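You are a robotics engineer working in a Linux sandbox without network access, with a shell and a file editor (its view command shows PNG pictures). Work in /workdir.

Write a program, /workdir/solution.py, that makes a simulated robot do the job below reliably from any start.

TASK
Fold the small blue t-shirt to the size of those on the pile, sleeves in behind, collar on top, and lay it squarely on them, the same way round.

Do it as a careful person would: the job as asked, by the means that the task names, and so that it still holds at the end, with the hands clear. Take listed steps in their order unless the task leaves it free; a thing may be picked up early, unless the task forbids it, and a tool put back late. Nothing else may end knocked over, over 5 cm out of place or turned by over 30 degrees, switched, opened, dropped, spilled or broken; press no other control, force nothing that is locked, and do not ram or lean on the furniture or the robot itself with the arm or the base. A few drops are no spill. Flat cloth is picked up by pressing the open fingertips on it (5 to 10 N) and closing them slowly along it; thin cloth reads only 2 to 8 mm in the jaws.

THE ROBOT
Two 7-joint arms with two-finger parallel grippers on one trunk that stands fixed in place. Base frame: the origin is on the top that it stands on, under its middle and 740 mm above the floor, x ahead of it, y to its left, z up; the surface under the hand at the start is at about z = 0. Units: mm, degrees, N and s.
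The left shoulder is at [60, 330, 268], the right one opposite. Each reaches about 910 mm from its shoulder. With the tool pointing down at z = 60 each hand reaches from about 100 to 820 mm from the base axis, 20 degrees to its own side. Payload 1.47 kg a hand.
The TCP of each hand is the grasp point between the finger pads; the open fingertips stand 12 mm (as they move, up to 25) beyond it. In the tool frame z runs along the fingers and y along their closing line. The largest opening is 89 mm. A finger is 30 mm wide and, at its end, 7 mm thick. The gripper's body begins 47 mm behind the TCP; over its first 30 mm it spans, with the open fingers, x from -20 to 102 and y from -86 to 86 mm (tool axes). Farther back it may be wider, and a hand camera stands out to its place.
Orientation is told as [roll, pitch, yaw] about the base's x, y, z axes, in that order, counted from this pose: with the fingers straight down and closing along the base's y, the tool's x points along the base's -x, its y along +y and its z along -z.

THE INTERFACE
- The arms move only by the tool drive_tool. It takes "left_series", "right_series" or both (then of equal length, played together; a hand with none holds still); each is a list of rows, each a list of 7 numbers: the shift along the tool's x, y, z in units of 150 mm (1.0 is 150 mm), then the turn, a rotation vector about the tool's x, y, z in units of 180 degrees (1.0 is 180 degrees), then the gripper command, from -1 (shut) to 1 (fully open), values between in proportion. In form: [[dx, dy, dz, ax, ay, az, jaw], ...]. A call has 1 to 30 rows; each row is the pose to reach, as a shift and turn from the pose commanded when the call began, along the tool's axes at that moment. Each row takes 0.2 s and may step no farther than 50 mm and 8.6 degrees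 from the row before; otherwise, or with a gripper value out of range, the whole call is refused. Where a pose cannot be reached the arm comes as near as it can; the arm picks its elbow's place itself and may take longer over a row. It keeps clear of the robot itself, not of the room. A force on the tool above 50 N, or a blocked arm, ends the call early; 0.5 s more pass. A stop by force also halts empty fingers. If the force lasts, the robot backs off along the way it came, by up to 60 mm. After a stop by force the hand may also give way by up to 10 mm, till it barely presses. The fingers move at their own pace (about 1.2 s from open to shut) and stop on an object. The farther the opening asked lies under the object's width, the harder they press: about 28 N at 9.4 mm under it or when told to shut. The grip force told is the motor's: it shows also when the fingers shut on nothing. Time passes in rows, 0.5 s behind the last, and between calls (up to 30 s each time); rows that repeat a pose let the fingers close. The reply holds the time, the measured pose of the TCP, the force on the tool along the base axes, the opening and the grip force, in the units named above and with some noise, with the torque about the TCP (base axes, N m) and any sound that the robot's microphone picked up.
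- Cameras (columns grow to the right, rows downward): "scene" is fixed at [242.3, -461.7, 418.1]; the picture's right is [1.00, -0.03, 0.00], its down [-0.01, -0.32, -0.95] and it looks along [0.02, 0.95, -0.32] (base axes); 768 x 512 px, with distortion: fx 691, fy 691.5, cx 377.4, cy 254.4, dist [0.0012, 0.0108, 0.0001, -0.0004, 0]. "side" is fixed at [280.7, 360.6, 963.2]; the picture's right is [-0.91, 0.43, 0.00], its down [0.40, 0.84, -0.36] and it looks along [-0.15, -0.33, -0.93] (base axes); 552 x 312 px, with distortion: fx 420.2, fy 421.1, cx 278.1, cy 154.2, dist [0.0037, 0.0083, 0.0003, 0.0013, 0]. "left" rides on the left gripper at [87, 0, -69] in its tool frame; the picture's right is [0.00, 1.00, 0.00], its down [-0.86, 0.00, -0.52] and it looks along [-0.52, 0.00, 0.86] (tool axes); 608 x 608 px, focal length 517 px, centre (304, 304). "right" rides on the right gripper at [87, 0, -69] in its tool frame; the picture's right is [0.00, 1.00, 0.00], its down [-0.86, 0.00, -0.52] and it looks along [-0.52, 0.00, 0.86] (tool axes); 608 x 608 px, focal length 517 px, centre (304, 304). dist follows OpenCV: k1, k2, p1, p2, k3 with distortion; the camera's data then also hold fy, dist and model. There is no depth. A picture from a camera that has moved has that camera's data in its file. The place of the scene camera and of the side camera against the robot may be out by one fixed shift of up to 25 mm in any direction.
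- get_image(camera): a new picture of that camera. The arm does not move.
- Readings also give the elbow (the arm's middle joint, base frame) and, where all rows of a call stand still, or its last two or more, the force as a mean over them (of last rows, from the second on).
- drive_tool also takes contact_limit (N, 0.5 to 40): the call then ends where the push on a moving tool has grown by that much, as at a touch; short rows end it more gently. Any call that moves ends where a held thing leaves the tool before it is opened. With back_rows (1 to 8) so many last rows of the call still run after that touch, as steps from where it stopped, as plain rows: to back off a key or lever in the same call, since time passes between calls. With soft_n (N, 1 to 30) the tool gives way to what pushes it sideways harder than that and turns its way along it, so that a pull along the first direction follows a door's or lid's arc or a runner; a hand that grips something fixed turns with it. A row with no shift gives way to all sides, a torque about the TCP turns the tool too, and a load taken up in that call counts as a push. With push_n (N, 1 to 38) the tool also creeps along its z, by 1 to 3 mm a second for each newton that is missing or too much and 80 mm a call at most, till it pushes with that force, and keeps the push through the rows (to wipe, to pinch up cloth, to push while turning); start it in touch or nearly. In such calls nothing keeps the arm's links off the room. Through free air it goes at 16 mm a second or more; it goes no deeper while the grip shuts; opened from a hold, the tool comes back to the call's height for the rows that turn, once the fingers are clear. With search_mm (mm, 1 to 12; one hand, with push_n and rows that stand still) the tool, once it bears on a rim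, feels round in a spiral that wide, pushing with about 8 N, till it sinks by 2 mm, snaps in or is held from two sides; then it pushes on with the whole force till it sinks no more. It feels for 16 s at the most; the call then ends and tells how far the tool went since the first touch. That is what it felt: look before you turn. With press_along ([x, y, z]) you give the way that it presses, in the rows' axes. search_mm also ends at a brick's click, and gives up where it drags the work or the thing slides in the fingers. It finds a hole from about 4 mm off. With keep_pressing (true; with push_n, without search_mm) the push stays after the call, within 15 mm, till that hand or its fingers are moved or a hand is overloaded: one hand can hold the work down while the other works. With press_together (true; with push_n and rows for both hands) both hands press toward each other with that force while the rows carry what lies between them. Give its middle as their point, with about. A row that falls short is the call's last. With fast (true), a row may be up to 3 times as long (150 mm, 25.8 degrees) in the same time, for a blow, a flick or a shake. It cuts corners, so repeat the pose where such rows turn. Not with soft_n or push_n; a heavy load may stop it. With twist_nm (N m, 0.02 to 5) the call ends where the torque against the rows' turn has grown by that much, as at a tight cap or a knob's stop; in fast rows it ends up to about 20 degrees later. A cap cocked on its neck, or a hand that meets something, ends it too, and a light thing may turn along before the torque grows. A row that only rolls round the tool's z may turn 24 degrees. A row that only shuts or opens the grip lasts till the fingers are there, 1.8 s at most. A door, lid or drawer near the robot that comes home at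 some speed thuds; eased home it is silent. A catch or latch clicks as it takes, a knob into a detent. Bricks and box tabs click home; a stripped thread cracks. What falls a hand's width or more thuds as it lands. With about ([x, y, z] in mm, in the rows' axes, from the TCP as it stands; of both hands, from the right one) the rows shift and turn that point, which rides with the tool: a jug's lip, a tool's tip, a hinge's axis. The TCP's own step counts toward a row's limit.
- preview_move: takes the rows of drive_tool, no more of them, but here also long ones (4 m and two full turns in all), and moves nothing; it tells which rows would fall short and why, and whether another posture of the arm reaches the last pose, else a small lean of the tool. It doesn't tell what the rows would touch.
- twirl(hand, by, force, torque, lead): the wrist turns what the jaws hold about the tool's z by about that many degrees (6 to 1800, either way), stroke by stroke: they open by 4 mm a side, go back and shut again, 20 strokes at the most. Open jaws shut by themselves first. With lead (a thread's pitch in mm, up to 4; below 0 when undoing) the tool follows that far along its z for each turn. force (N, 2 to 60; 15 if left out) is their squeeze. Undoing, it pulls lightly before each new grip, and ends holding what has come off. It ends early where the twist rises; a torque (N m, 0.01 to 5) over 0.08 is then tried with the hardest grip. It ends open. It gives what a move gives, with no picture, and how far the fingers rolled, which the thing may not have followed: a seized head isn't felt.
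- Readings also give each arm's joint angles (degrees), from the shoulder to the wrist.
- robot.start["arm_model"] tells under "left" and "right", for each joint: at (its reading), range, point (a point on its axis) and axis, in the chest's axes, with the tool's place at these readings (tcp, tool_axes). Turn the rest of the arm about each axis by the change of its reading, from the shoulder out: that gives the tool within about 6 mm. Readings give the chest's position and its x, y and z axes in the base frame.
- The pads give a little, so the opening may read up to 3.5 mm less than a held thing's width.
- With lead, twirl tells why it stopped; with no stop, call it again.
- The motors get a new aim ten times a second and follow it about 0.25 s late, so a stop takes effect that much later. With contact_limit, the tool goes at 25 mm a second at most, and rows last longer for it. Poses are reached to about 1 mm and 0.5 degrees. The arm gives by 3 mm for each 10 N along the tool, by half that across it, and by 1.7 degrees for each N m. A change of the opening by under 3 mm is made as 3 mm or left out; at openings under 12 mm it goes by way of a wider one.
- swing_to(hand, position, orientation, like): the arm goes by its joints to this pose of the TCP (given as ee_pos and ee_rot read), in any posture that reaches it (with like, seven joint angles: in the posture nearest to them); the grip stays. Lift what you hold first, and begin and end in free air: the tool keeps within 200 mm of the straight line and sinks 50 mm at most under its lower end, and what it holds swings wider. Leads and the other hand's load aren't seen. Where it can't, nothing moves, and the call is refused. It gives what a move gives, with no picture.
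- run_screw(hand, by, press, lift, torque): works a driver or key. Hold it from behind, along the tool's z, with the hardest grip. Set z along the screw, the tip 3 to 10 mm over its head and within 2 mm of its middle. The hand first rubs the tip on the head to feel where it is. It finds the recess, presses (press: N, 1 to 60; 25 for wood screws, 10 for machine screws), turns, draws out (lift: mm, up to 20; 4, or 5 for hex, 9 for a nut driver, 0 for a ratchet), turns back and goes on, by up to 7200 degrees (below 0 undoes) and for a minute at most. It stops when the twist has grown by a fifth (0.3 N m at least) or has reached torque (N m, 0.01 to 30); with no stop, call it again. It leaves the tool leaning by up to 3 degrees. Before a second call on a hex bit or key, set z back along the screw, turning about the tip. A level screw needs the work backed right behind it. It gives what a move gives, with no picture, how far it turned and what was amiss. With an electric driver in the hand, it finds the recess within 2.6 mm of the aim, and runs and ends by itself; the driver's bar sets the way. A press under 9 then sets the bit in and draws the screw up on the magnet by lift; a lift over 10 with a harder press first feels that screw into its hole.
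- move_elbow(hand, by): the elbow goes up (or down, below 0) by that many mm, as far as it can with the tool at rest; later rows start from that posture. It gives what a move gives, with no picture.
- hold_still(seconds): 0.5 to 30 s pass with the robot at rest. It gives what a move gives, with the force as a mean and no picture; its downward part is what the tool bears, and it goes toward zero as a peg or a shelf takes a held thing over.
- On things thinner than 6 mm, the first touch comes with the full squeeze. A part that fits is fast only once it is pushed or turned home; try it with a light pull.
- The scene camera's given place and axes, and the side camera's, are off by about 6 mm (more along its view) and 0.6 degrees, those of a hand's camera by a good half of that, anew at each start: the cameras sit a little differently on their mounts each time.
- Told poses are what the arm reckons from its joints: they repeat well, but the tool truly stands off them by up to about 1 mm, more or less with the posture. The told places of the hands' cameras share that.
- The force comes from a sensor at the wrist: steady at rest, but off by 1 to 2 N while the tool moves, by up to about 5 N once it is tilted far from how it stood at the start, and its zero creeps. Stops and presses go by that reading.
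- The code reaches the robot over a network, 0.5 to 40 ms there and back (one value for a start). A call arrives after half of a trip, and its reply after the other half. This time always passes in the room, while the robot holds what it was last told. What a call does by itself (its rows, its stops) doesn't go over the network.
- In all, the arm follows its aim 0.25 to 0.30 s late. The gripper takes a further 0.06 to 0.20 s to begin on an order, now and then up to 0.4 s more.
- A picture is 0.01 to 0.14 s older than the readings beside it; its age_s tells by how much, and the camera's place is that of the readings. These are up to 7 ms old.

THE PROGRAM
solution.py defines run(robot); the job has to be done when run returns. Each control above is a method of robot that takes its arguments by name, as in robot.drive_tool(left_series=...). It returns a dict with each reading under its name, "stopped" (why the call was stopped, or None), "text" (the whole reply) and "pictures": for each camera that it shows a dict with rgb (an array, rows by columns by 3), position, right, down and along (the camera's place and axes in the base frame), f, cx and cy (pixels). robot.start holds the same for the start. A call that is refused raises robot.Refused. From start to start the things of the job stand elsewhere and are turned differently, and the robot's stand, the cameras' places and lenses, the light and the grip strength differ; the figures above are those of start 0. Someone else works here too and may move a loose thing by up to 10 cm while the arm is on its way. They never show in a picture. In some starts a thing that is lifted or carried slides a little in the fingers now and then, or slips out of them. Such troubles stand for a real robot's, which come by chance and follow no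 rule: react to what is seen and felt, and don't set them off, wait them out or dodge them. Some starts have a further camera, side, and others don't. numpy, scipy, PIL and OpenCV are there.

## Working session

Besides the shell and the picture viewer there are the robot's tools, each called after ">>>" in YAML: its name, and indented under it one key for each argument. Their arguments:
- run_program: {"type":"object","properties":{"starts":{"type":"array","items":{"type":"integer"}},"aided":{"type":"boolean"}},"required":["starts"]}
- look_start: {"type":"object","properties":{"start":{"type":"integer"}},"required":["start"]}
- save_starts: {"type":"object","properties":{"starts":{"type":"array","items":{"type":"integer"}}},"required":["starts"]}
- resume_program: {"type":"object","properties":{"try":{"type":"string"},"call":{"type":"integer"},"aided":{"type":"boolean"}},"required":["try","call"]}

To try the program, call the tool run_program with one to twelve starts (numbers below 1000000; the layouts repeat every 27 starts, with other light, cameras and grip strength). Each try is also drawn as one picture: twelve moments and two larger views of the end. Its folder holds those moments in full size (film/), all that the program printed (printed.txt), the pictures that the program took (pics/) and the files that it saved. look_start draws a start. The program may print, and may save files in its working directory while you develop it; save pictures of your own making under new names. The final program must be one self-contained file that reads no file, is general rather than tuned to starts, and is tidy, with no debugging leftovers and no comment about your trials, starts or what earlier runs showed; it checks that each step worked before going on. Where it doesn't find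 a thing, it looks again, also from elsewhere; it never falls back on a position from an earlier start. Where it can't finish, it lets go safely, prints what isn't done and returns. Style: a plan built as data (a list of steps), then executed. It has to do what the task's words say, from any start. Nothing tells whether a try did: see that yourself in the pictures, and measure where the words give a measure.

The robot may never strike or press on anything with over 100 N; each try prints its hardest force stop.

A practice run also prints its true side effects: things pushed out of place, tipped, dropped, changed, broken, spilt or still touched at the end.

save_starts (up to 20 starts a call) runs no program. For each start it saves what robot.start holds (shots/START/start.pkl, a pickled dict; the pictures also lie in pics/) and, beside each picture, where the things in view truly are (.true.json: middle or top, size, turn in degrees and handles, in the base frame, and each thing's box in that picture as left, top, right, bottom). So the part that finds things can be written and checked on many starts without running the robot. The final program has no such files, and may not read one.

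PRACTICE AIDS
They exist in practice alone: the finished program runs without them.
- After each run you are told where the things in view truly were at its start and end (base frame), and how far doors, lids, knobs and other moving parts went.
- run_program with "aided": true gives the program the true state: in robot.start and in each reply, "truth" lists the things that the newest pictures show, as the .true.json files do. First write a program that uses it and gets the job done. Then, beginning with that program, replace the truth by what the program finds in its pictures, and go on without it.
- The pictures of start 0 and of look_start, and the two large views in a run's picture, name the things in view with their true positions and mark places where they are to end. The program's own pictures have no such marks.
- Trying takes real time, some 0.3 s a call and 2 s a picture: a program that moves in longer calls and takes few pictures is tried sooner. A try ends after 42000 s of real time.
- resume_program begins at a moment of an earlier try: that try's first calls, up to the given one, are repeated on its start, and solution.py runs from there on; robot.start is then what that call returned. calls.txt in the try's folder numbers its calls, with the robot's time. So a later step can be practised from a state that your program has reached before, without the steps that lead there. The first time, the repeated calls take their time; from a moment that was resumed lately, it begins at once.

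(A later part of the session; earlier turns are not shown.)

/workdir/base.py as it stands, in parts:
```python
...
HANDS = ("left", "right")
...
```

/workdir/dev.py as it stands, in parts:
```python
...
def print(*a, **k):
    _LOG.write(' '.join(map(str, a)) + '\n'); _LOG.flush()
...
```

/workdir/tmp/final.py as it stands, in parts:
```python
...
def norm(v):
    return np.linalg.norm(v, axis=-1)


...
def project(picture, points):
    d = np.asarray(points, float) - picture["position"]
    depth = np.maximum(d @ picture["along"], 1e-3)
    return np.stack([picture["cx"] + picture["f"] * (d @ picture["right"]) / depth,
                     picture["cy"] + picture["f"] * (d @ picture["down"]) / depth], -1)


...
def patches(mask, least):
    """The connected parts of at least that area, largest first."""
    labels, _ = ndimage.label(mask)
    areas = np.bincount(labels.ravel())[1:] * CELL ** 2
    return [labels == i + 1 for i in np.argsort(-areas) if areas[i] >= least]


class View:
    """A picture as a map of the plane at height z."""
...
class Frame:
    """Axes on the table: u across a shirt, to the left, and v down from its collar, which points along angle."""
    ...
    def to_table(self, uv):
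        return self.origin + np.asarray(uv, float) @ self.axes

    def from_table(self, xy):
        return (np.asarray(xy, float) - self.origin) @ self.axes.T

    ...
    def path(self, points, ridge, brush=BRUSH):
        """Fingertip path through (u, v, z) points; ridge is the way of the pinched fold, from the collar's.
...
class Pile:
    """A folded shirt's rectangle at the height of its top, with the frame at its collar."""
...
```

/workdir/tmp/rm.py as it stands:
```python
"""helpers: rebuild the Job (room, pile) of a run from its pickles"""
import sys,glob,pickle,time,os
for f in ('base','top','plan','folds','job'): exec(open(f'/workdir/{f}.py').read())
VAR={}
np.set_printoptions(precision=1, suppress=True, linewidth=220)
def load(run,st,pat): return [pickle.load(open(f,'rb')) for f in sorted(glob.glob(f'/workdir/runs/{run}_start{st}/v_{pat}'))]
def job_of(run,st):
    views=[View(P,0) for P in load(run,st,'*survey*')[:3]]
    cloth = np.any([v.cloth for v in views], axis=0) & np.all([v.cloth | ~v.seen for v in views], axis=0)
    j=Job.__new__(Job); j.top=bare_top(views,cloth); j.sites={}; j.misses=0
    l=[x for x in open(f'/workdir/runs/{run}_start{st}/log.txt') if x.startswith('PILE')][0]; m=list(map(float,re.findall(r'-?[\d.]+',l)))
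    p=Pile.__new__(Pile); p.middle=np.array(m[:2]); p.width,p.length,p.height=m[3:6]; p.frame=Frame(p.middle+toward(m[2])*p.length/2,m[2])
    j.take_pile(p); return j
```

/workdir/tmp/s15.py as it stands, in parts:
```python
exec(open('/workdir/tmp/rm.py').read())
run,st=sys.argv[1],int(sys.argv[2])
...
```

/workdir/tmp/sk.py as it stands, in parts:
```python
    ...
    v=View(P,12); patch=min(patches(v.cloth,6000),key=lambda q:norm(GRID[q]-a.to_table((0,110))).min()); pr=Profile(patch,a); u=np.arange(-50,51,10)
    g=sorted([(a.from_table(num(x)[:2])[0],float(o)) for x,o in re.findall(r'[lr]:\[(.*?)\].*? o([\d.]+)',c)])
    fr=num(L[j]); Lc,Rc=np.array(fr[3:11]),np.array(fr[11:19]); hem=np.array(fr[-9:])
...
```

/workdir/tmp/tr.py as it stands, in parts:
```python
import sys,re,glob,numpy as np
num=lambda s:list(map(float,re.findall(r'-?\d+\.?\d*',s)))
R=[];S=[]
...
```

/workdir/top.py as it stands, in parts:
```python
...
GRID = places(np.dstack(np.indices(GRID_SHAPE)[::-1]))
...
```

```bash
cd /workdir && for s in 148 157 158 147 152 155; do echo "== $s"; grep -E '^(STATE|MERIT|HEM|SHOULDERS|TIPS|SITE|SETBACK|MISS|STEP (fold one|keep))' runs/022_start$s/log.txt | sed 's/np.float64//g' | cut -c1-130; done; cat tmp/sq.py
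```

```text
== 148
STEP keep the pile clear
STATE 33784 0.31 up False [412.1 -57.8] -59 misfit 41.29 sleeves -54.0
SITE [657.  190.9] -17 [12.   8.9  0.  12.5]
TIPS [326.1 209.3] [408.2 -43.3]
STATE 87300 0.42 up True [280.7 425.4] 136 misfit 18.16 sleeves -60.0
HEM 0 False [457.7  74.6] [623.9 287.6]
STATE 104900 0.41 down False [652.6 233.2] -9 misfit 2.68 sleeves -22.0
SITE [167. 210.] 180 [25.   9.5 25.   0. ]
HEM 180 False [521.3  32.4] [643.4 200. ]
STATE 115440 0.44 down False [157. 244.] -179 misfit 2.04 sleeves 24.0
SHOULDERS 180 False [238.4 315.9] [213.8 104.4]
STATE 100936 0.34 down False [218.3 180.8] -172 misfit 3.43 sleeves -34.0
HEM 180 False [587.7 105.4] [608.8 350.7]
STATE 127600 0.51 down False [587.3 335.4] 24 misfit 1.6 sleeves 60.0
HEM 0 False [167.9 309.5] [251.9  26.9]
STATE 119956 0.44 down False [652.5 198.2] -17 misfit 1.37 sleeves 14.0
SHOULDERS 0 False [572.7  74.7] [647.9 342.4]
STATE 137080 0.58 down False [626.4 217.5] -14 misfit 1.32 sleeves 72.0
HEM 0 False [267.1 466.1] [180.9 168.1]
STATE 134552 0.59 down False [654.6 187.3] -18 misfit 0.92 sleeves 34.0
MERIT 9 {1: (18.25), -1: (21.0)} [ 8.9  0.  12.5]
STEP fold one side and its sleeve in
== 157
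STEP keep the pile clear
STATE 34428 0.29 up False [313.6 223.9] 91 misfit 45.53 sleeves -52.0
SITE [634. -15.] 0 [15.8 18.8 25.  21.2]
TIPS [283.9 207. ] [416.8 -24.4]
STATE 99852 0.5 up True [173.3  84.5] 157 misfit 18.16 sleeves 0.0
HEM 0 False [ 450.6 -194.8] [548.2  87. ]
STATE 138840 0.75 down False [619.   10.8] 0 misfit 0.76 sleeves 78.0
MERIT 2 {1: (25.0), -1: (21.0)} [ 1.9 25.  18.8]
STEP fold one side and its sleeve in
SETBACK draw it into place the shirt lies askew 
STEP keep the pile clear
STATE 24704 0.22 up True [324.9 -35.5] 182 misfit 50.44 sleeves -94.0
TIPS [ 561.5 -101.6] [355.9  13.7]
STATE 40636 0.29 up False [179. 159.] -236 misfit 39.86 sleeves -32.0
HEM 0 False [ 204.5 -140.1] [407.2 116. ]
STATE 41664 0.27 down False [ 325.9 -167.5] -53 misfit 29.69 sleeves -44.0
SITE [167.  30.] 180 [25.  16.8 25.  25. ]
HEM 180 False [ 353.1 -118.4] [292.7 133.2]
STATE 79088 0.44 down False [316.    6.7] -175 misfit 29.78 sleeves -6.0
SHOULDERS 180 False [336.1   1.9] [ 516.9 -172.7]
STATE 113316 0.49 down False [189.9   8.7] -180 misfit 7.32 sleeves -40.0
HEM 180 False [605.2 -90.2] [615.3 161.7]
STATE 109856 0.45 down False [163.4  -2.3] -177 misfit 2.74 sleeves -42.0
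TIPS [328.  183.2] [ 188.8 -106.4]
STATE 105916 0.58 up False [ 191.8 -111.5] -148 misfit 6.88 sleeves -16.0
HEM 0 False [574.4 -69. ] [469.  225.6]
STATE 133004 0.7 up True [625.5 -46.9] -5 misfit 1.0 sleeves 20.0
SHOULDERS 180 False [ 578.9 -188.6] [584.1 108.8]
STATE 137876 0.69 down False [206.2  28.1] -178 misfit 0.88 sleeves 48.0
MERIT 17 {1: (25.0), -1: (25.0)} [16.8 22.4 25. ]
STEP fold one side and its sleeve in
== 158
STEP keep the pile clear
STATE 32996 0.27 up False [456.5 139.5] -33 misfit 43.16 sleeves -62.0
SITE [522.6 255. ] 36 [ 4.8  5.2 17.5  6.9]
TIPS [281.3 356.8] [439.1 147.5]
STATE 93092 0.38 up False [86.1 56. ] -163 misfit 18.16 sleeves -18.0
HEM 0 False [476.6  37.8] [372.8 278.7]
STATE 121820 0.49 down False [518.1 264.7] 36 misfit 1.08 sleeves 32.0
SHOULDERS 0 False [517.5 114.5] [394.7 324. ]
STATE 121864 0.43 down False [506.  195.1] 32 misfit 1.8 sleeves 26.0
HEM 0 False [94.  74.9] [ 261.7 -140. ]
STATE 132496 0.63 down False [527.8 273.9] 37 misfit 0.96 sleeves 44.0
MERIT 1 {1: (18.75), -1: (21.0)} [ 1.4 18.8 17.5]
STEP fold one side and its sleeve in
SETBACK draw it into place a part of the shirt sticks out 
STEP keep the pile clear
STATE 24120 0.22 up True [254.1 123.7] -175 misfit 50.44 sleeves -86.0
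TIPS [481.3 199.9] [268. 134.]
STATE 46968 0.3 up False [395.  -47.2] -42 misfit 27.88 sleeves -92.0
HEM 0 False [438.6 -19.6] [217.2 175.5]
TIPS [88.1 93.9] [351.8 -75.4]
STATE 53312 0.31 up False [135.3 168. ] 134 misfit 27.56 sleeves -58.0
HEM 0 False [451.   44.2] [294.  203.4]
STATE 68344 0.37 down False [ 292.8 -115.9] -83 misfit 18.16 sleeves -2.0
HEM 0 False [447.2 161.1] [251.4 263.7]
STATE 90700 0.48 down False [150.7  38.3] -159 misfit 4.96 sleeves -58.0
HEM 0 False [553.3 188.3] [394.6 311.2]
SITE [167. 210.] 180 [25.   9.5 25.   0. ]
HEM 180 False [553.3 188.3] [394.6 311.2]
STATE 105408 0.36 down False [180.6 172.3] -170 misfit 7.0 sleeves -6.0
TIPS [244.1  34.7] [252.9 369.6]
STATE 91920 0.38 up False [183.4  -1.1] -138 misfit 18.16 sleeves -10.0
HEM 0 False [525.3 110.6] [327.1 333.5]
STATE 130084 0.68 up True [510.7 270. ] 39 misfit 0.96 sleeves 32.0
SHOULDERS 180 False [566.  117.7] [367.1 347. ]
STATE 135116 0.66 down False [190.7 197.7] -177 misfit 1.0 sleeves 50.0
HEM 180 False [613.5  72.6] [594.2 376.9]
STATE 137476 0.67 down False [163.5 215.9] -180 misfit 0.76 sleeves 44.0
MERIT 8 {1: (22.5), -1: (21.75)} [ 8. 25.  0.]
STEP fold one side and its sleeve in
MISS the hands do not get where they should
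== 147
STEP keep the pile clear
STATE 34476 0.27 up False [282.3 151.5] 97 misfit 43.31 sleeves -50.0
SITE [620.4 -31.5] -3 [15.8 16.4 25.  25. ]
TIPS [250.5 129.2] [413.9 -83.8]
STATE 104276 0.52 up True [173.9  80.6] 158 misfit 18.16 sleeves 12.0
HEM 0 False [ 461.6 -189.6] [558.8  90.3]
STATE 141896 0.79 down False [621. -27.] -3 misfit 0.52 sleeves 68.0
MERIT 15 {1: (25.0), -1: (25.0)} [15.3 25.  25. ]
STEP fold one side and its sleeve in
SETBACK draw it into place the shirt lies askew 
STEP keep the pile clear
STATE 28216 0.27 up True [560.1 -80.9] -14 misfit 48.26 sleeves -80.0
TIPS [556.9 -44.6] [345.7  35.7]
STATE 53900 0.38 up False [ 253.1 -136.2] -87 misfit 35.03 sleeves -56.0
HEM 0 False [409.2 -34.1] [373.1 154. ]
STATE 108032 0.58 up True [ 346.6 -208. ] -92 misfit 18.16 sleeves 8.0
SHOULDERS 0 False [ 279.7 -185.3] [571.5 -90.2]
SITE [201.9  43.6] 192 [25.  16.8 25.  25. ]
SHOULDERS 180 False [ 279.7 -185.3] [571.5 -90.2]
STATE 129812 0.59 down False [210.6  51.6] -171 misfit 0.84 sleeves 26.0
MERIT 17 {1: (23.75), -1: (21.0)} [16.8 23.8 17.4]
STEP fold one side and its sleeve in
== 152
STEP keep the pile clear
STATE 33836 0.3 up False [ 445.1 -216.2] -62 misfit 40.98 sleeves -58.0
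SITE [664.5  25.9] 10 [15.8 18.8 25.  25. ]
TIPS [381.9  59.7] [ 444.7 -199. ]
STATE 102308 0.51 up True [178.7  36.3] 169 misfit 18.16 sleeves 2.0
HEM 0 False [ 523.  -173.9] [550.9 120.2]
STATE 138816 0.74 down False [671.2  39.8] 13 misfit 0.51 sleeves 72.0
MERIT 17 {1: (21.0), -1: (25.0)} [16.8 20.  22.9]
STEP fold one side and its sleeve in
SETBACK draw it into place the shirt lies askew 
STEP keep the pile clear
STATE 27064 0.25 up True [612.2 -50.9] -10 misfit 48.18 sleeves -68.0
TIPS [576.4 -35.6] [368.8 -74.1]
STATE 74068 0.4 up False [546.8  31.8] 14 misfit 21.88 sleeves -12.0
TIPS [537.4  35.6] [224.6  99.9]
STATE 100992 0.5 up True [223.1  29.6] 173 misfit 11.2 sleeves -36.0
HEM 0 False [ 591.2 -161.5] [613.7 114.2]
STATE 131112 0.58 down False [667.   36.4] 11 misfit 0.28 sleeves 30.0
MERIT 17 {1: (21.0), -1: (25.0)} [16.8 11.9 25. ]
STEP fold one side and its sleeve in
== 155
STEP keep the pile clear
STATE 32948 0.26 up False [459.    2.5] -83 misfit 43.5 sleeves -60.0
SITE [674.  -16.5] -17 [13.9 14.6 19.1 13.8]
TIPS [502.6 277.2] [456.7  18.1]
STATE 102152 0.54 up True [284.  190.3] 141 misfit 18.16 sleeves -10.0
HEM 0 False [ 472.6 -150.7] [656.3  78.7]
STATE 139992 0.76 down False [685.3 -17.3] -16 misfit 0.36 sleeves 72.0
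MERIT 9 {1: (25.0), -1: (8.25)} [ 9.2 19.9 -7.1]
STEP fold one side and its sleeve in
SETBACK draw it into place the shirt lies askew 
STEP keep the pile clear
STATE 25952 0.25 up True [441.3 151.5] 118 misfit 48.24 sleeves -78.0
TIPS [528.4 -76.4] [434.  137.4]
STATE 73264 0.52 up True [291.4 -54.8] -111 misfit 23.01 sleeves -72.0
SHOULDERS 0 False [238.6  27.9] [447.6 -50. ]
STATE 111460 0.43 down False [686.7  27.8] -19 misfit 1.48 sleeves -36.0
HEM 0 False [358.3 299.2] [242.8  32. ]
STATE 131872 0.63 down False [683.5  -5.6] -16 misfit 0.84 sleeves 38.0
MERIT 14 {1: (25.0), -1: (12.0)} [13.6 20.  11.3]
STEP fold one side and its sleeve in
"""sq.py RUN scale cols start:first...: every spreading state in table axes, with what was done next"""
import sys,glob,pickle; sys.path.insert(0,'/workdir')
from stg import *
run,s,N=sys.argv[1],float(sys.argv[2]),int(sys.argv[3]); ims=[]
for a in sys.argv[4:]:
    st,k=(a.split(':')+['0'])[:2]; d=f'/workdir/runs/{run}_start{st}/'; L=open(d+'log.txt').read().split('\n'); seq=[]
    for l in L:
        if ' pic find_shirt' in l: last=l
        if l.startswith('STATE'): w=l.split(); seq.append([last,w[2]+' '+w[3]+' m'+w[w.index('misfit')+1],''])
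        if l.startswith(('HEM','SHOULDERS','TIPS')): seq[-1][2]=' '.join(l.split()[:3]) if l[0]!='T' else 'TIPS'; seq[-1][3:]=[re.findall(r'\[(.*?)\]',l)]
    for l,t,n,*e in seq[int(k):]:
        P=pickle.load(open(glob.glob(d+'v_%03d_*'%int(l.split()[0][1:]))[0],'rb')); c=centre(P)
        im=crop(P,c,(270,270),s); cv2.putText(im,f"{st} {l.split()[0]} {t}",(4,14),0,0.45,(255,0,0),1); cv2.putText(im,n,(4,im.shape[0]-6),0,0.5,(255,0,0),1)
        for p in (e[0] if e else []):
            q=np.array(p.split(),float)-c; cv2.circle(im,(int((270-q[1])*s),int((270-q[0])*s)),4,(255,0,0),-1)
        ims.append(im)
    while len(ims)%N: ims.append(ims[0]*0)
cv2.imwrite('/workdir/tmp/s.png',np.vstack([np.hstack(ims[i:i+N]) for i in range(0,len(ims),N)])[...,::-1])
```

```bash
cd /workdir && awk '/^STEP turn/{p=1} /^SETBACK/{p=0} p' runs/022_start155/log.txt | grep -v '^#.*\(park\|straighten\|find_\)' | cut -c1-230 | head -70; ls runs/022_start155/*stack* runs/022_start155/*settle*
```

```text
STEP turn the folded shirt round
FRAME [677.1 -18.9] -15.0 L [  93.   95.   95.   95. -299. -299. -299. -299.] R [  91.   95.   93.   93. -299. -299. -299. -299.] top [ 7.  7. -1.  9. 15.  9.  7.  7. 11.] bottom [217. 217. 219. 221. 219. 219. 221. 219. 221.]
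PACKET 186.0 219.0 0.95 1.8
TURN [368.   82.9] -220.56034810107337
FIT 25 0.0 {'left': [[472, 36, 24, 75, 0, 0, 0], [556, -78, 34, -131, 0, 0, 30]]}
#68 [2805s t=160.5] pinch n=5 l:[473 36 136.5] [0 -0 -105] F[-0.2, -0.2, 0.1] o42.0 g0.0 r:[310 -329 481.3] [-0 -0 180] F[0.0, -0.2, 0.6] o88.8 g0.1
#69 [2844s t=162.9] gather n=3 l:[474 35 46.7] [0 0 -105] F[-0.2, -0.3, -0.1] o50.0 g0.0
#70 [2940s t=165.6] gather n=5 l:[475 34 30.8] [0 -0 -105] F[-1.8, 0.5, 7.1] o3.6 g28.5
#71 [3192s t=172.2] put_down n=30 l:[530 97 34.6] [0 0 107] F[-0.5, -0.2, 0.0] o3.6 g28.4
#72 [3305s t=174.7] put_down n=10 l:[528 -54 32.9] [0 0 50] F[-0.4, 0.1, 1.4] o3.2 g28.0
#73 [3378s t=176.8] release n=5 l:[556 -78 142.4] [0 0 50] F[-0.3, 0.1, -0.1] o30.4 g0.1
FRAME [388.9  72. ] -221.8 L [  97.   95.   93.   89. -299. -299. -299. -299.] R [  91.   95.   93.   91. -299. -299. -299. -299.] top [15.  7.  3.  7. 17. 13.  5.  5. 15.] bottom [213. 215. 217. 221. 223. 223. 219. 217. 217.]
PACKET 186.0 219.0 0.94 4.1
STEP lay the shirt on the pile
FRAME [388.9  72. ] -221.8 L [  97.   95.   93.   89. -299. -299. -299. -299.] R [  91.   95.   93.   91. -299. -299. -299. -299.] top [15.  7.  3.  7. 17. 13.  5.  5. 15.] bottom [213. 215. 217. 221. 223. 223. 219. 217. 217.]
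PACKET 186.0 219.0 0.94 4.1
WAY 0 (0, 0) 5
FIT 5 0.0 {'left': [[592, -10, 28, 48, -14, -15, 0], [254, -94, 128, 26, -15, 27, 30]], 'right': [[502, -117, 24, 48, 0, 0, 0], [122, -130, 128, 26, 16, -27, 30]]}
#80 [3409s t=186.2] pinch n=6 l:[598 -3 137.6] [-0 -21 -131] F[-1.0, -0.4, -0.8] o42.4 g0.0 r:[501 -116 136.1] [0 0 -132] F[-0.1, 0.1, 0.5] o41.6 g0.1
#81 [3455s t=188.7] gather n=3 l:[596 -2 44.8] [-0 -20 -132] F[-0.7, 0.0, -0.7] o50.4 g0.1 r:[502 -116 47.2] [0 0 -132] F[-0.3, 0.0, 0.6] o50.4 g0.0
#82 [3594s t=191.4] gather n=5 l:[594 -8 32.5] [0 -21 -132] F[-2.2, 1.0, 7.9] o5.6 g28.1 r:[504 -116 35.1] [0 0 -132] F[-0.4, -0.2, 7.3] o6.0 g28.1
GRIP left 5.6 1
GRIP right 6.0 3
#83 [3698s t=193.9] stack n=10 l:[534 41 336.7] [3 -19 -132] F[-0.8, -0.1, -1.6] o5.2 g27.8 r:[442 -65 333.6] [-0 -0 -132] F[0.2, 0.1, -0.2] o6.0 g27.9
#84 [3809s t=196.8] stack n=11 l:[358 -306 338.3] [28 -13 -158] F[-1.2, 0.8, -1.9] o4.8 g27.9 r:[236 -375 341.0] [4 9 -154] F[-0.1, 0.1, 0.3] o5.6 g27.9
#85 [3847s t=197.8] stack n=2 l:[359 -305 339.3] [28 -13 -158] F[-0.8, 0.7, -1.6] o4.8 g27.6 r:[236 -375 340.9] [4 9 -154] F[-0.1, 0.2, 0.2] o5.6 g27.9
#86 pic stack scene
#87 [4018s t=200.9] stack n=13 l:[269 -128 127.1] [-31 -2 -154] F[0.4, -2.0, 0.8] o4.4 g27.7 r:[137 -165 127.3] [31 2 -154] F[0.7, -0.4, 1.3] o5.6 g28.6
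#88 [4115s t=203.6] release n=5 l:[253 -95 236.5] [-31 -2 -154] F[0.2, -1.5, 0.5] o30.4 g0.2 r:[122 -132 237.0] [31 2 -154] F[0.3, 0.0, 1.0] o29.6 g0.0
STEP draw it into place
#91 [4130s t=209.0] settle n=2 l:[310 330 480.0] [0 -0 -180] F[0.1, -0.2, -0.4] o88.8 g0.1 r:[199 -216 374.4] [0 31 180] F[-0.2, -0.3, 0.9] o88.8 g0.1
#92 pic settle right
#93 pic settle scene
OFF [10.1 -7.3]
FINAL slack 0 print 0.95 at [10.1 -8.8] creases 12.0 over 31.2 [(18, 32), (-6, 4), (3, 5)] wider 11 longer 16 bulges [6, 4, 2]
STEP turn the folded shirt round
FRAME [679.5  22.2] -10.7 L [  93.   93.   95.   95. -299. -299. -299. -299.] R [  91.   95.   99.   95. -299. -299. -299. -299.] top [-1. -3.  5. 13. 17. 17. -3. -1.  7.] bottom [209. 211. 211. 211. 211. 209. 209. 209. 211.]
PACKET 190.0 211.0 0.95 3.1
TURN [378.8  95.4] -218.53326533492475
FIT 25 0.0 {'left': [[479, 60, 24, 79, 0, 0, 0], [567, -54, 34, -129, 0, 0, 30]]}
#188 [7546s t=407.8] pinch n=4 l:[477 62 132.5] [-0 0 -101] F[-0.1, -0.7, 0.5] o41.6 g0.1 r:[311 -331 478.9] [0 0 180] F[-0.3, 0.4, 0.3] o88.8 g0.0
#189 [7570s t=409.7] gather n=3 l:[477 63 43.6] [-0 0 -100] F[-0.3, -0.2, 0.2] o49.6 g0.1
#190 [7639s t=412.4] gather n=5 l:[479 62 30.8] [0 -0 -100] F[0.3, 1.0, 7.5] o4.4 g27.9
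#191 [7827s t=418.9] put_down n=30 l:[532 121 34.8] [0 -0 110] F[-0.6, -0.8, 0.9] o4.0 g27.8
#192 [7905s t=421.5] put_down n=10 l:[536 -32 32.2] [0 -0 51] F[-0.7, 0.1, 1.6] o4.0 g28.1
#193 [7947s t=423.6] release n=5 l:[564 -54 141.3] [0 -0 51] F[-0.2, -0.5, -0.3] o30.0 g0.0
FRAME [404.9  84.2] -218.4 L [  95.   95.   95.   93. -299. -299. -299. -299.] R [  95.   97.   93.   93. -299. -299. -299. -299.] top [-3. -7.  9. 13. 17. 11.  1.  5.  7.] bottom [211. 211. 213. 213. 215. 215. 213. 213. 211.]
PACKET 190.0 213.0 0.96 6.7
STEP lay the shirt on the pile
FRAME [404.9  84.2] -218.4 L [  95.   95.   95.   93. -299. -299. -299. -299.] R [  95.   97.   93.   93. -299. -299. -299. -299.] top [-3. -7.  9. 13. 17. 11.  1.  5.  7.] bottom [211. 211. 213. 213. 215. 215. 213. 213. 211.]
PACKET 190.0 213.0 0.96 6.7
WAY 0 (0, 0) 5
FIT 5 0.0 {'left': [[612, 17, 28, 52, -12, -15, 0], [257, -96, 128, 26, -15, 27, 30]], 'right': [[523, -96, 24, 52, 0, 0, 0], [122, -134, 128, 26, 16, -27, 30]]}
#200 [7978s t=432.8] pinch n=6 l:[616 22 138.5] [0 -19 -128] F[-0.5, -0.4, 0.0] o42.4 g0.0 r:[523 -97 132.4] [-0 0 -128] F[0.1, 0.5, 0.5] o41.6 g0.1
#201 [7989s t=434.0] gather n=3 l:[616 23 47.3] [-0 -19 -128] F[-0.6, -0.3, -0.5] o49.6 g0.1 r:[523 -96 43.8] [-0 -0 -128] F[-0.1, 0.4, 0.4] o50.0 g0.6
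#202 [8060s t=436.8] gather n=5 l:[614 17 32.2] [0 -18 -128] F[-1.0, 1.4, 6.8] o3.6 g27.8 r:[524 -95 34.8] [0 0 -128] F[-1.6, -0.3, 8.8] o6.4 g28.2
GRIP left 3.6 -10
GRIP right 6.4 3
#203 [8157s t=439.3] stack n=10 l:[548 68 329.5] [3 -20 -129] F[-0.5, -0.4, -1.2] o3.2 g28.1 r:[462 -49 328.8] [-0 -0 -128] F[0.0, 0.6, 0.1] o5.6 g28.0
#204 [8273s t=442.4] stack n=12 l:[358 -301 333.7] [28 -13 -157] F[-0.7, 0.4, -1.4] o2.8 g28.2 r:[234 -377 335.9] [4 8 -154] F[0.1, 0.3, 0.1] o5.6 g28.1
#205 [8298s t=443.3] stack n=2 l:[358 -301 333.8] [28 -13 -157] F[-0.8, 0.4, -1.2] o2.8 g28.3 r:[234 -376 335.5] [4 9 -154] F[0.0, 0.4, -0.1] o5.6 g27.8
#206 pic stack scene
#207 [8391s t=446.5] stack n=13 l:[266 -121 125.6] [-31 -2 -154] F[0.8, -2.0, 1.3] o2.8 g27.5 r:[138 -170 128.2] [31 2 -154] F[0.8, 0.3, 0.6] o5.2 g27.7
#208 [8439s t=449.4] release n=5 l:[251 -88 234.1] [-31 -3 -154] F[0.3, -1.8, 0.8] o30.0 g0.1 r:[123 -137 238.2] [31 2 -154] F[0.5, 0.5, 0.6] o30.4 g0.1
STEP draw it into place
#211 [8450s t=454.7] settle n=2 l:[310 330 480.5] [0 0 -180] F[-0.1, -0.3, 0.2] o88.8 g0.1 r:[199 -216 375.7] [0 31 -180] F[0.0, 0.1, 0.5] o88.8 g0.0
#212 pic settle right
#213 pic settle scene
OFF [  1.3 -27.4]
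FINAL slack 3 print 0.92 at [  1.3 -25.8] creases 0.0 over 23.5 [(12, 24), (6, 12), (-5, -3)] wider 17 longer 6 bulges [8, 4, -3]
runs/022_start155/v_086_stack_scene.pkl
runs/022_start155/v_092_settle_right.pkl
runs/022_start155/v_093_settle_scene.pkl
runs/022_start155/v_206_stack_scene.pkl
runs/022_start155/v_212_settle_right.pkl
runs/022_start155/v_213_settle_scene.pkl
```

```bash
cd /workdir && cat > tmp/tw.py <<'E'
exec(open('/workdir/tmp/rm.py').read())
import ast
num=lambda s:list(map(float,re.findall(r'-?\d+\.?\d*',s)))
def glyph(P,z,c,ang):
    g=np.arange(-26,26.1,1.0); uv=np.dstack(np.meshgrid(g,g)); xy=Frame(c,ang).to_table(uv)
    px=project(P,np.dstack([xy,np.full(xy.shape[:2],z)])).astype(np.float32)
    im=cv2.remap(P['rgb'].astype(np.float32).sum(2),px,None,cv2.INTER_LINEAR); m=norm(uv)<25
    v=im[m]; return (v-v.mean())/v.std()
rows=[]
for d in sorted(glob.glob('/workdir/runs/0[12][0-9]_start*/')):
    if d[14:17]<'017' or not os.path.exists(d+'log.txt'): continue
    L=open(d+'log.txt').read().split('\n'); step=''; rec=None; pile=None
    for l in L:
        if l.startswith('PILE'): m=num(l); h=m[5]; pc=np.array(m[:2])
        if l.startswith('STEP'): step=l[5:]
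        if l.startswith('PACKET'): pk=num(l)
        if ' pic find_pile' in l: pp=glob.glob(d+'v_%03d_*'%int(l.split()[0][1:]))[0]
        if step.startswith('lay the'):
            if l.startswith('WAY'): short=num(l)[0]
            if l.startswith('FIT'): rec=dict(fit=ast.literal_eval(l[l.index('{'):]),less={},pk=pk,short=short,pp=pp)
            if l.startswith('GRIP'): rec['less'][l.split()[1]]=float(l.split()[3])
            if (' gather ' in l or ' pinch ' in l) and rec: rec['o']=num(' '.join(re.findall(r' o([\d.]+)',l)))
        if ' pic settle' in l and 'scene' not in l and rec: rec['pic']=glob.glob(d+'v_%03d_*'%int(l.split()[0][1:]))[0]
        if l.startswith('OFF') and rec and 'pic' in rec:
            try:
                P0=pickle.load(open(rec['pp'],'rb')); v0=View(P0,h); pile=Pile(v0,min(patches(v0.cloth,6000),key=lambda p:norm(GRID[p].mean(0)-pc)),h)
                P=pickle.load(open(rec['pic'],'rb')); v=View(P,h+25); s=Pile(v,min(patches(v.cloth,6000),key=lambda p:norm(GRID[p].mean(0)-pc)),h+25)
                g0=glyph(P0,h,pile.logo,pile.frame.angle)
                sc,a=max((float((g0*glyph(P,h+25,s.logo+(dx,dy),pile.frame.angle+a)).mean()),a) for a in range(-24,25,2) for dx in(-2,0,2) for dy in (-2,0,2))
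                off=pile.frame.from_table(s.logo)-(0,143)
                ln={k:np.array(rec['fit'][k][1][4:6])@pile.frame.axes.T for k in HANDS}
                o=rec['o'] if len(rec['o'])==2 else [np.nan]*2
                r=[a,off[0],off[1],rec['short'],ln['left'][1],ln['right'][1],ln['left'][0],ln['right'][0],*o,rec['less'].get('left',0),rec['less'].get('right',0),rec['pk'][1],h]
                print(d[14:17],d.split('start')[1][:-1],'L%d'%(int(d.split('start')[1][:-1])%27),round(sc,2),np.round(r,1).tolist()); rows.append(r+[sc,int(d[14:17])])
            except Exception as e: print(d,'ERR',e)
            rec=None
np.save('/workdir/tmp/tw.npy',np.array(rows))
E
echo "turn, lateral, along, short, fwd lean L,R, side lean L,R, open L,R, less L,R, packet length, h"; python3 tmp/tw.py
```

```text
turn, lateral, along, short, fwd lean L,R, side lean L,R, open L,R, less L,R, packet length, hTraceback (most recent call last):
  File "/workdir/tmp/tw.py", line 20, in <module>
    if l.startswith('FIT'): rec=dict(fit=ast.literal_eval(l[l.index('{'):]),less={},pk=pk,short=short,pp=pp)
                                                                                                ^^^^^
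NameError: name 'short' is not defined
```

```bash
cd /workdir && sed -i "s/step=''; rec=None; pile=None/step=''; rec=None; pile=None; short=0/" tmp/tw.py && echo "turn, lateral, along, short, fwd lean L,R, side lean L,R, open L,R, less L,R, packet length, h"; python3 tmp/tw.py
```

```text
turn, lateral, along, short, fwd lean L,R, side lean L,R, open L,R, less L,R, packet length, h
020 110 L2 0.84 [10.0, 7.6, -57.1, 125.0, 42.3, 0.0, -46.6, 0.0, 5.1, 5.1, 0.0, 0.0, 217.0, 60.0]
020 112 L4 0.89 [-2.0, -1.4, -20.9, 45.0, 9.9, 0.0, -22.1, 0.0, 6.8, 6.8, 0.0, 0.0, 213.0, 60.0]
020 113 L5 0.85 [6.0, 23.8, -21.4, 0.0, 17.2, 10.3, -26.2, 0.5, 3.2, 5.6, 0.0, 0.0, 229.0, 53.1]
020 117 L9 0.81 [4.0, 16.5, 2.3, 0.0, 0.0, 0.0, 0.0, 0.0, 6.8, 4.3, 0.0, 0.0, 219.0, 60.0]
020 118 L10 0.66 [0.0, 17.3, -98.9, 85.0, 16.5, 0.0, -26.7, 0.0, 8.7, 7.1, 0.0, 0.0, 217.0, 60.0]
020 119 L11 0.86 [6.0, 16.6, -32.4, 0.0, 0.0, -10.0, 0.0, 0.0, 5.5, 4.7, 0.0, 0.0, 223.0, 60.0]
020 121 L13 0.83 [0.0, -1.4, 2.5, 0.0, 0.0, 0.0, 0.0, 0.0, 6.8, 7.1, 0.0, 0.0, 219.0, 60.0]
020 128 L20 0.87 [10.0, 13.1, -5.6, 0.0, 42.4, -19.7, -2.9, 1.7, 6.5, 6.1, 0.0, 0.0, 209.0, 48.3]
020 133 L25 0.86 [6.0, 20.7, -0.4, 0.0, 16.3, 0.0, -32.1, 0.0, 6.0, 5.2, 0.0, 0.0, 225.0, 60.0]
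021 135 L0 0.85 [0.0, 3.9, -12.1, 0.0, 0.0, 12.4, 0.0, 15.4, 4.4, 6.1, 0.0, 0.0, 217.0, 54.5]
021 136 L1 0.85 [-2.0, -14.5, -6.7, 0.0, -6.8, 12.8, -7.7, 15.0, 5.3, 6.5, 0.0, 0.0, 215.0, 60.0]
021 137 L2 0.84 [2.0, -8.4, -88.1, 125.0, 32.9, 0.0, -47.4, 0.0, 5.7, 6.0, 0.0, 0.0, 219.0, 60.0]
021 138 L3 0.86 [-2.0, -1.9, -13.1, 0.0, 0.0, 9.9, 0.0, 2.8, 4.8, 4.4, 0.0, 0.0, 221.0, 60.0]
021 139 L4 0.89 [-4.0, -11.2, -31.9, 20.0, 9.0, 0.0, -30.1, 0.0, 6.5, 6.5, 0.0, 0.0, 221.0, 60.0]
021 140 L5 0.86 [0.0, 3.5, 2.9, 0.0, 17.3, 10.3, -26.2, 0.6, 7.2, 7.6, 0.0, 0.0, 215.0, 59.6]
021 141 L6 0.84 [-4.0, 14.5, -11.5, 0.0, 0.0, 19.4, 0.0, 4.7, 8.0, 5.6, 0.0, 0.0, 215.0, 60.0]
021 142 L7 0.85 [0.0, -2.8, 10.9, 0.0, 0.0, 19.0, 0.0, -6.2, 7.9, 6.3, 0.0, 0.0, 221.0, 60.0]
021 143 L8 0.87 [8.0, 22.4, -5.4, 0.0, 0.0, 0.0, 0.0, 0.0, 8.0, 6.4, 0.0, 0.0, 237.0, 56.0]
021 144 L9 0.78 [-8.0, 0.8, 30.0, 0.0, 0.0, 10.1, 0.0, 1.8, 6.8, 8.5, 0.0, 0.0, 233.0, 60.0]
021 144 L9 0.86 [0.0, 2.4, 8.5, 0.0, 0.0, 10.1, 0.0, 1.8, 7.2, 6.0, 0.0, 0.0, 231.0, 60.0]
021 145 L10 0.85 [-14.0, -36.2, -79.3, 45.0, 31.4, 0.0, -19.3, 0.0, 2.0, 5.2, 0.0, 0.0, 225.0, 60.0]
021 146 L11 0.86 [-6.0, -39.9, -29.6, 0.0, 0.0, 0.0, 0.0, 0.0, 4.3, 6.2, 0.0, 0.0, 207.0, 60.0]
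022 147 L12 0.9 [2.0, 11.7, -37.2, 20.0, 30.0, 7.6, -9.2, 7.0, 7.2, 6.0, 11.0, 5.0, 223.0, 57.7]
022 147 L12 0.9 [0.0, 15.6, -26.6, 20.0, 41.2, 0.2, -12.4, 19.6, 8.0, 8.0, 18.0, 18.0, 211.0, 57.7]
022 148 L13 0.84 [-2.0, 5.2, -11.5, 0.0, 0.0, 0.0, 0.0, 0.0, 7.1, 8.0, 12.0, 17.0, 217.0, 58.6]
022 149 L14 0.89 [-2.0, -5.9, -15.6, 20.0, 55.5, -0.0, -3.6, 20.1, 7.8, 5.5, 14.0, 2.0, 215.0, 52.5]
022 151 L16 0.87 [-4.0, 4.2, 10.1, 0.0, 0.0, 0.0, 0.0, 0.0, 6.5, 5.7, 6.0, 2.0, 229.0, 57.6]
022 152 L17 0.86 [-2.0, -0.8, -10.1, 0.0, 9.4, 0.0, -4.2, 0.0, 7.2, 6.0, 11.0, 5.0, 219.0, 57.3]
022 152 L17 0.85 [-2.0, -4.0, -24.6, 0.0, 5.8, 0.0, -8.5, 0.0, 6.9, 7.2, 10.0, 12.0, 215.0, 57.3]
022 153 L18 0.88 [0.0, -14.9, -17.0, 20.0, 42.9, -10.3, -3.1, 20.6, 7.2, 6.5, 11.0, 8.0, 209.0, 48.3]
022 154 L19 0.85 [0.0, 2.7, -3.7, 0.0, 0.0, 43.0, 0.0, 1.5, 6.8, 7.2, 10.0, 11.0, 211.0, 48.5]
022 155 L20 0.88 [8.0, 10.1, -8.8, 0.0, 30.8, -31.3, -1.9, 2.8, 5.6, 6.0, 1.0, 3.0, 219.0, 61.8]
022 155 L20 0.85 [6.0, 1.3, -25.8, 0.0, 30.8, -31.3, -1.9, 2.8, 3.6, 6.4, -10.0, 3.0, 213.0, 61.8]
022 156 L21 0.89 [0.0, 1.3, -20.0, 0.0, 8.2, -8.1, -6.2, 18.3, 6.7, 6.5, 8.0, 7.0, 209.0, 44.4]
022 157 L22 0.83 [-4.0, -6.2, -11.0, 0.0, 14.3, -2.8, -13.5, 9.6, 7.7, 5.3, 13.0, 1.0, 213.0, 44.9]
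022 157 L22 0.84 [0.0, -13.9, -28.6, 0.0, -2.3, 13.6, -10.0, 14.3, 5.5, 5.5, 0.0, 0.0, 209.0, 44.9]
022 158 L23 0.86 [2.0, 1.3, -13.3, 0.0, 0.0, 0.0, 0.0, 0.0, 6.0, 6.0, 3.0, 3.0, 223.0, 52.1]
022 158 L23 0.85 [-4.0, -7.2, -18.4, 0.0, 0.0, 0.0, 0.0, 0.0, 7.5, 7.5, 14.0, 14.0, 211.0, 52.1]
```

```bash
cd /workdir && python3 - <<'E'
import numpy as np
np.set_printoptions(precision=2,suppress=True,linewidth=200)
R=np.load('tmp/tw.npy'); R=R[R[:,3]<=20]
a,lat,al,sh,fl,fr,sl,sr,ol,orr,ll,lr,pl,h=R.T[:14]
def reg(y,**c):
    A=np.c_[np.ones(len(y)),np.array(list(c.values())).T]; b=np.linalg.lstsq(A,y,rcond=None)[0]; r=y-A@b; s=np.sqrt(np.diag(np.linalg.inv(A.T@A))*r.var()*len(y)/(len(y)-len(b)))
    print(len(y),{k:(round(x,2),round(e,2)) for k,x,e in zip(['1']+list(c),b,s)},'sd',y.std().round(1),'->',r.std().round(1))
reg(a,dlean=fl-fr,dopen=ol-orr,dless=ll-lr)
reg(a,fl=fl,fr=fr,dopen=ol-orr,dless=ll-lr)
reg(a,dlean=np.minimum(fl,0)-np.minimum(fr,0),dopen=ol-orr,dless=ll-lr)
reg(lat,turn=a)
reg(lat,turn=a,side=sl+sr)
reg(lat,dlean=fl-fr,dopen=ol-orr,dless=ll-lr,side=sl+sr)
reg(al,o=(ol+orr)/2-6.3,less=(ll+lr)/2,short=sh,lean=(fl+fr)/2,pl=pl-215,h=h-55)
reg(al+(ll+lr)/2,o=(ol+orr)/2-6.3,short=sh,lean=(fl+fr)/2,pl=pl-215)
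E
```

```text
33 {'1': (np.float64(-0.18), np.float64(0.67)), 'dlean': (np.float64(0.08), np.float64(0.02)), 'dopen': (np.float64(1.05), np.float64(0.59)), 'dless': (np.float64(-0.53), np.float64(0.19))} sd 4.2 -> 3.4
33 {'1': (np.float64(-0.31), np.float64(0.86)), 'fl': (np.float64(0.09), np.float64(0.05)), 'fr': (np.float64(-0.06), np.float64(0.06)), 'dopen': (np.float64(1.07), np.float64(0.61)), 'dless': (np.float64(-0.56), np.float64(0.21))} sd 4.2 -> 3.4
33 {'1': (np.float64(-0.44), np.float64(0.7)), 'dlean': (np.float64(0.26), np.float64(0.08)), 'dopen': (np.float64(0.91), np.float64(0.59)), 'dless': (np.float64(-0.28), np.float64(0.2))} sd 4.2 -> 3.4
33 {'1': (np.float64(1.34), np.float64(1.78)), 'turn': (np.float64(1.9), np.float64(0.42))} sd 12.7 -> 9.9
33 {'1': (np.float64(1.16), np.float64(1.79)), 'turn': (np.float64(1.84), np.float64(0.42)), 'side': (np.float64(-0.15), np.float64(0.15))} sd 12.7 -> 9.7
33 {'1': (np.float64(0.88), np.float64(2.29)), 'dlean': (np.float64(0.08), np.float64(0.08)), 'dopen': (np.float64(4.65), np.float64(2.0)), 'dless': (np.float64(-1.21), np.float64(0.65)), 'side': (np.float64(-0.27), np.float64(0.18))} sd 12.7 -> 11.2
33 {'1': (np.float64(-11.03), np.float64(3.15)), 'o': (np.float64(9.43), np.float64(2.44)), 'less': (np.float64(-0.95), np.float64(0.47)), 'short': (np.float64(-1.22), np.float64(0.32)), 'lean': (np.float64(0.66), np.float64(0.3)), 'pl': (np.float64(0.62), np.float64(0.27)), 'h': (np.float64(0.12), np.float64(0.39))} sd 14.5 -> 8.8
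33 {'1': (np.float64(-10.74), np.float64(2.43)), 'o': (np.float64(9.56), np.float64(1.92)), 'short': (np.float64(-1.19), np.float64(0.3)), 'lean': (np.float64(0.64), np.float64(0.28)), 'pl': (np.float64(0.64), np.float64(0.23))} sd 14.2 -> 8.8
```

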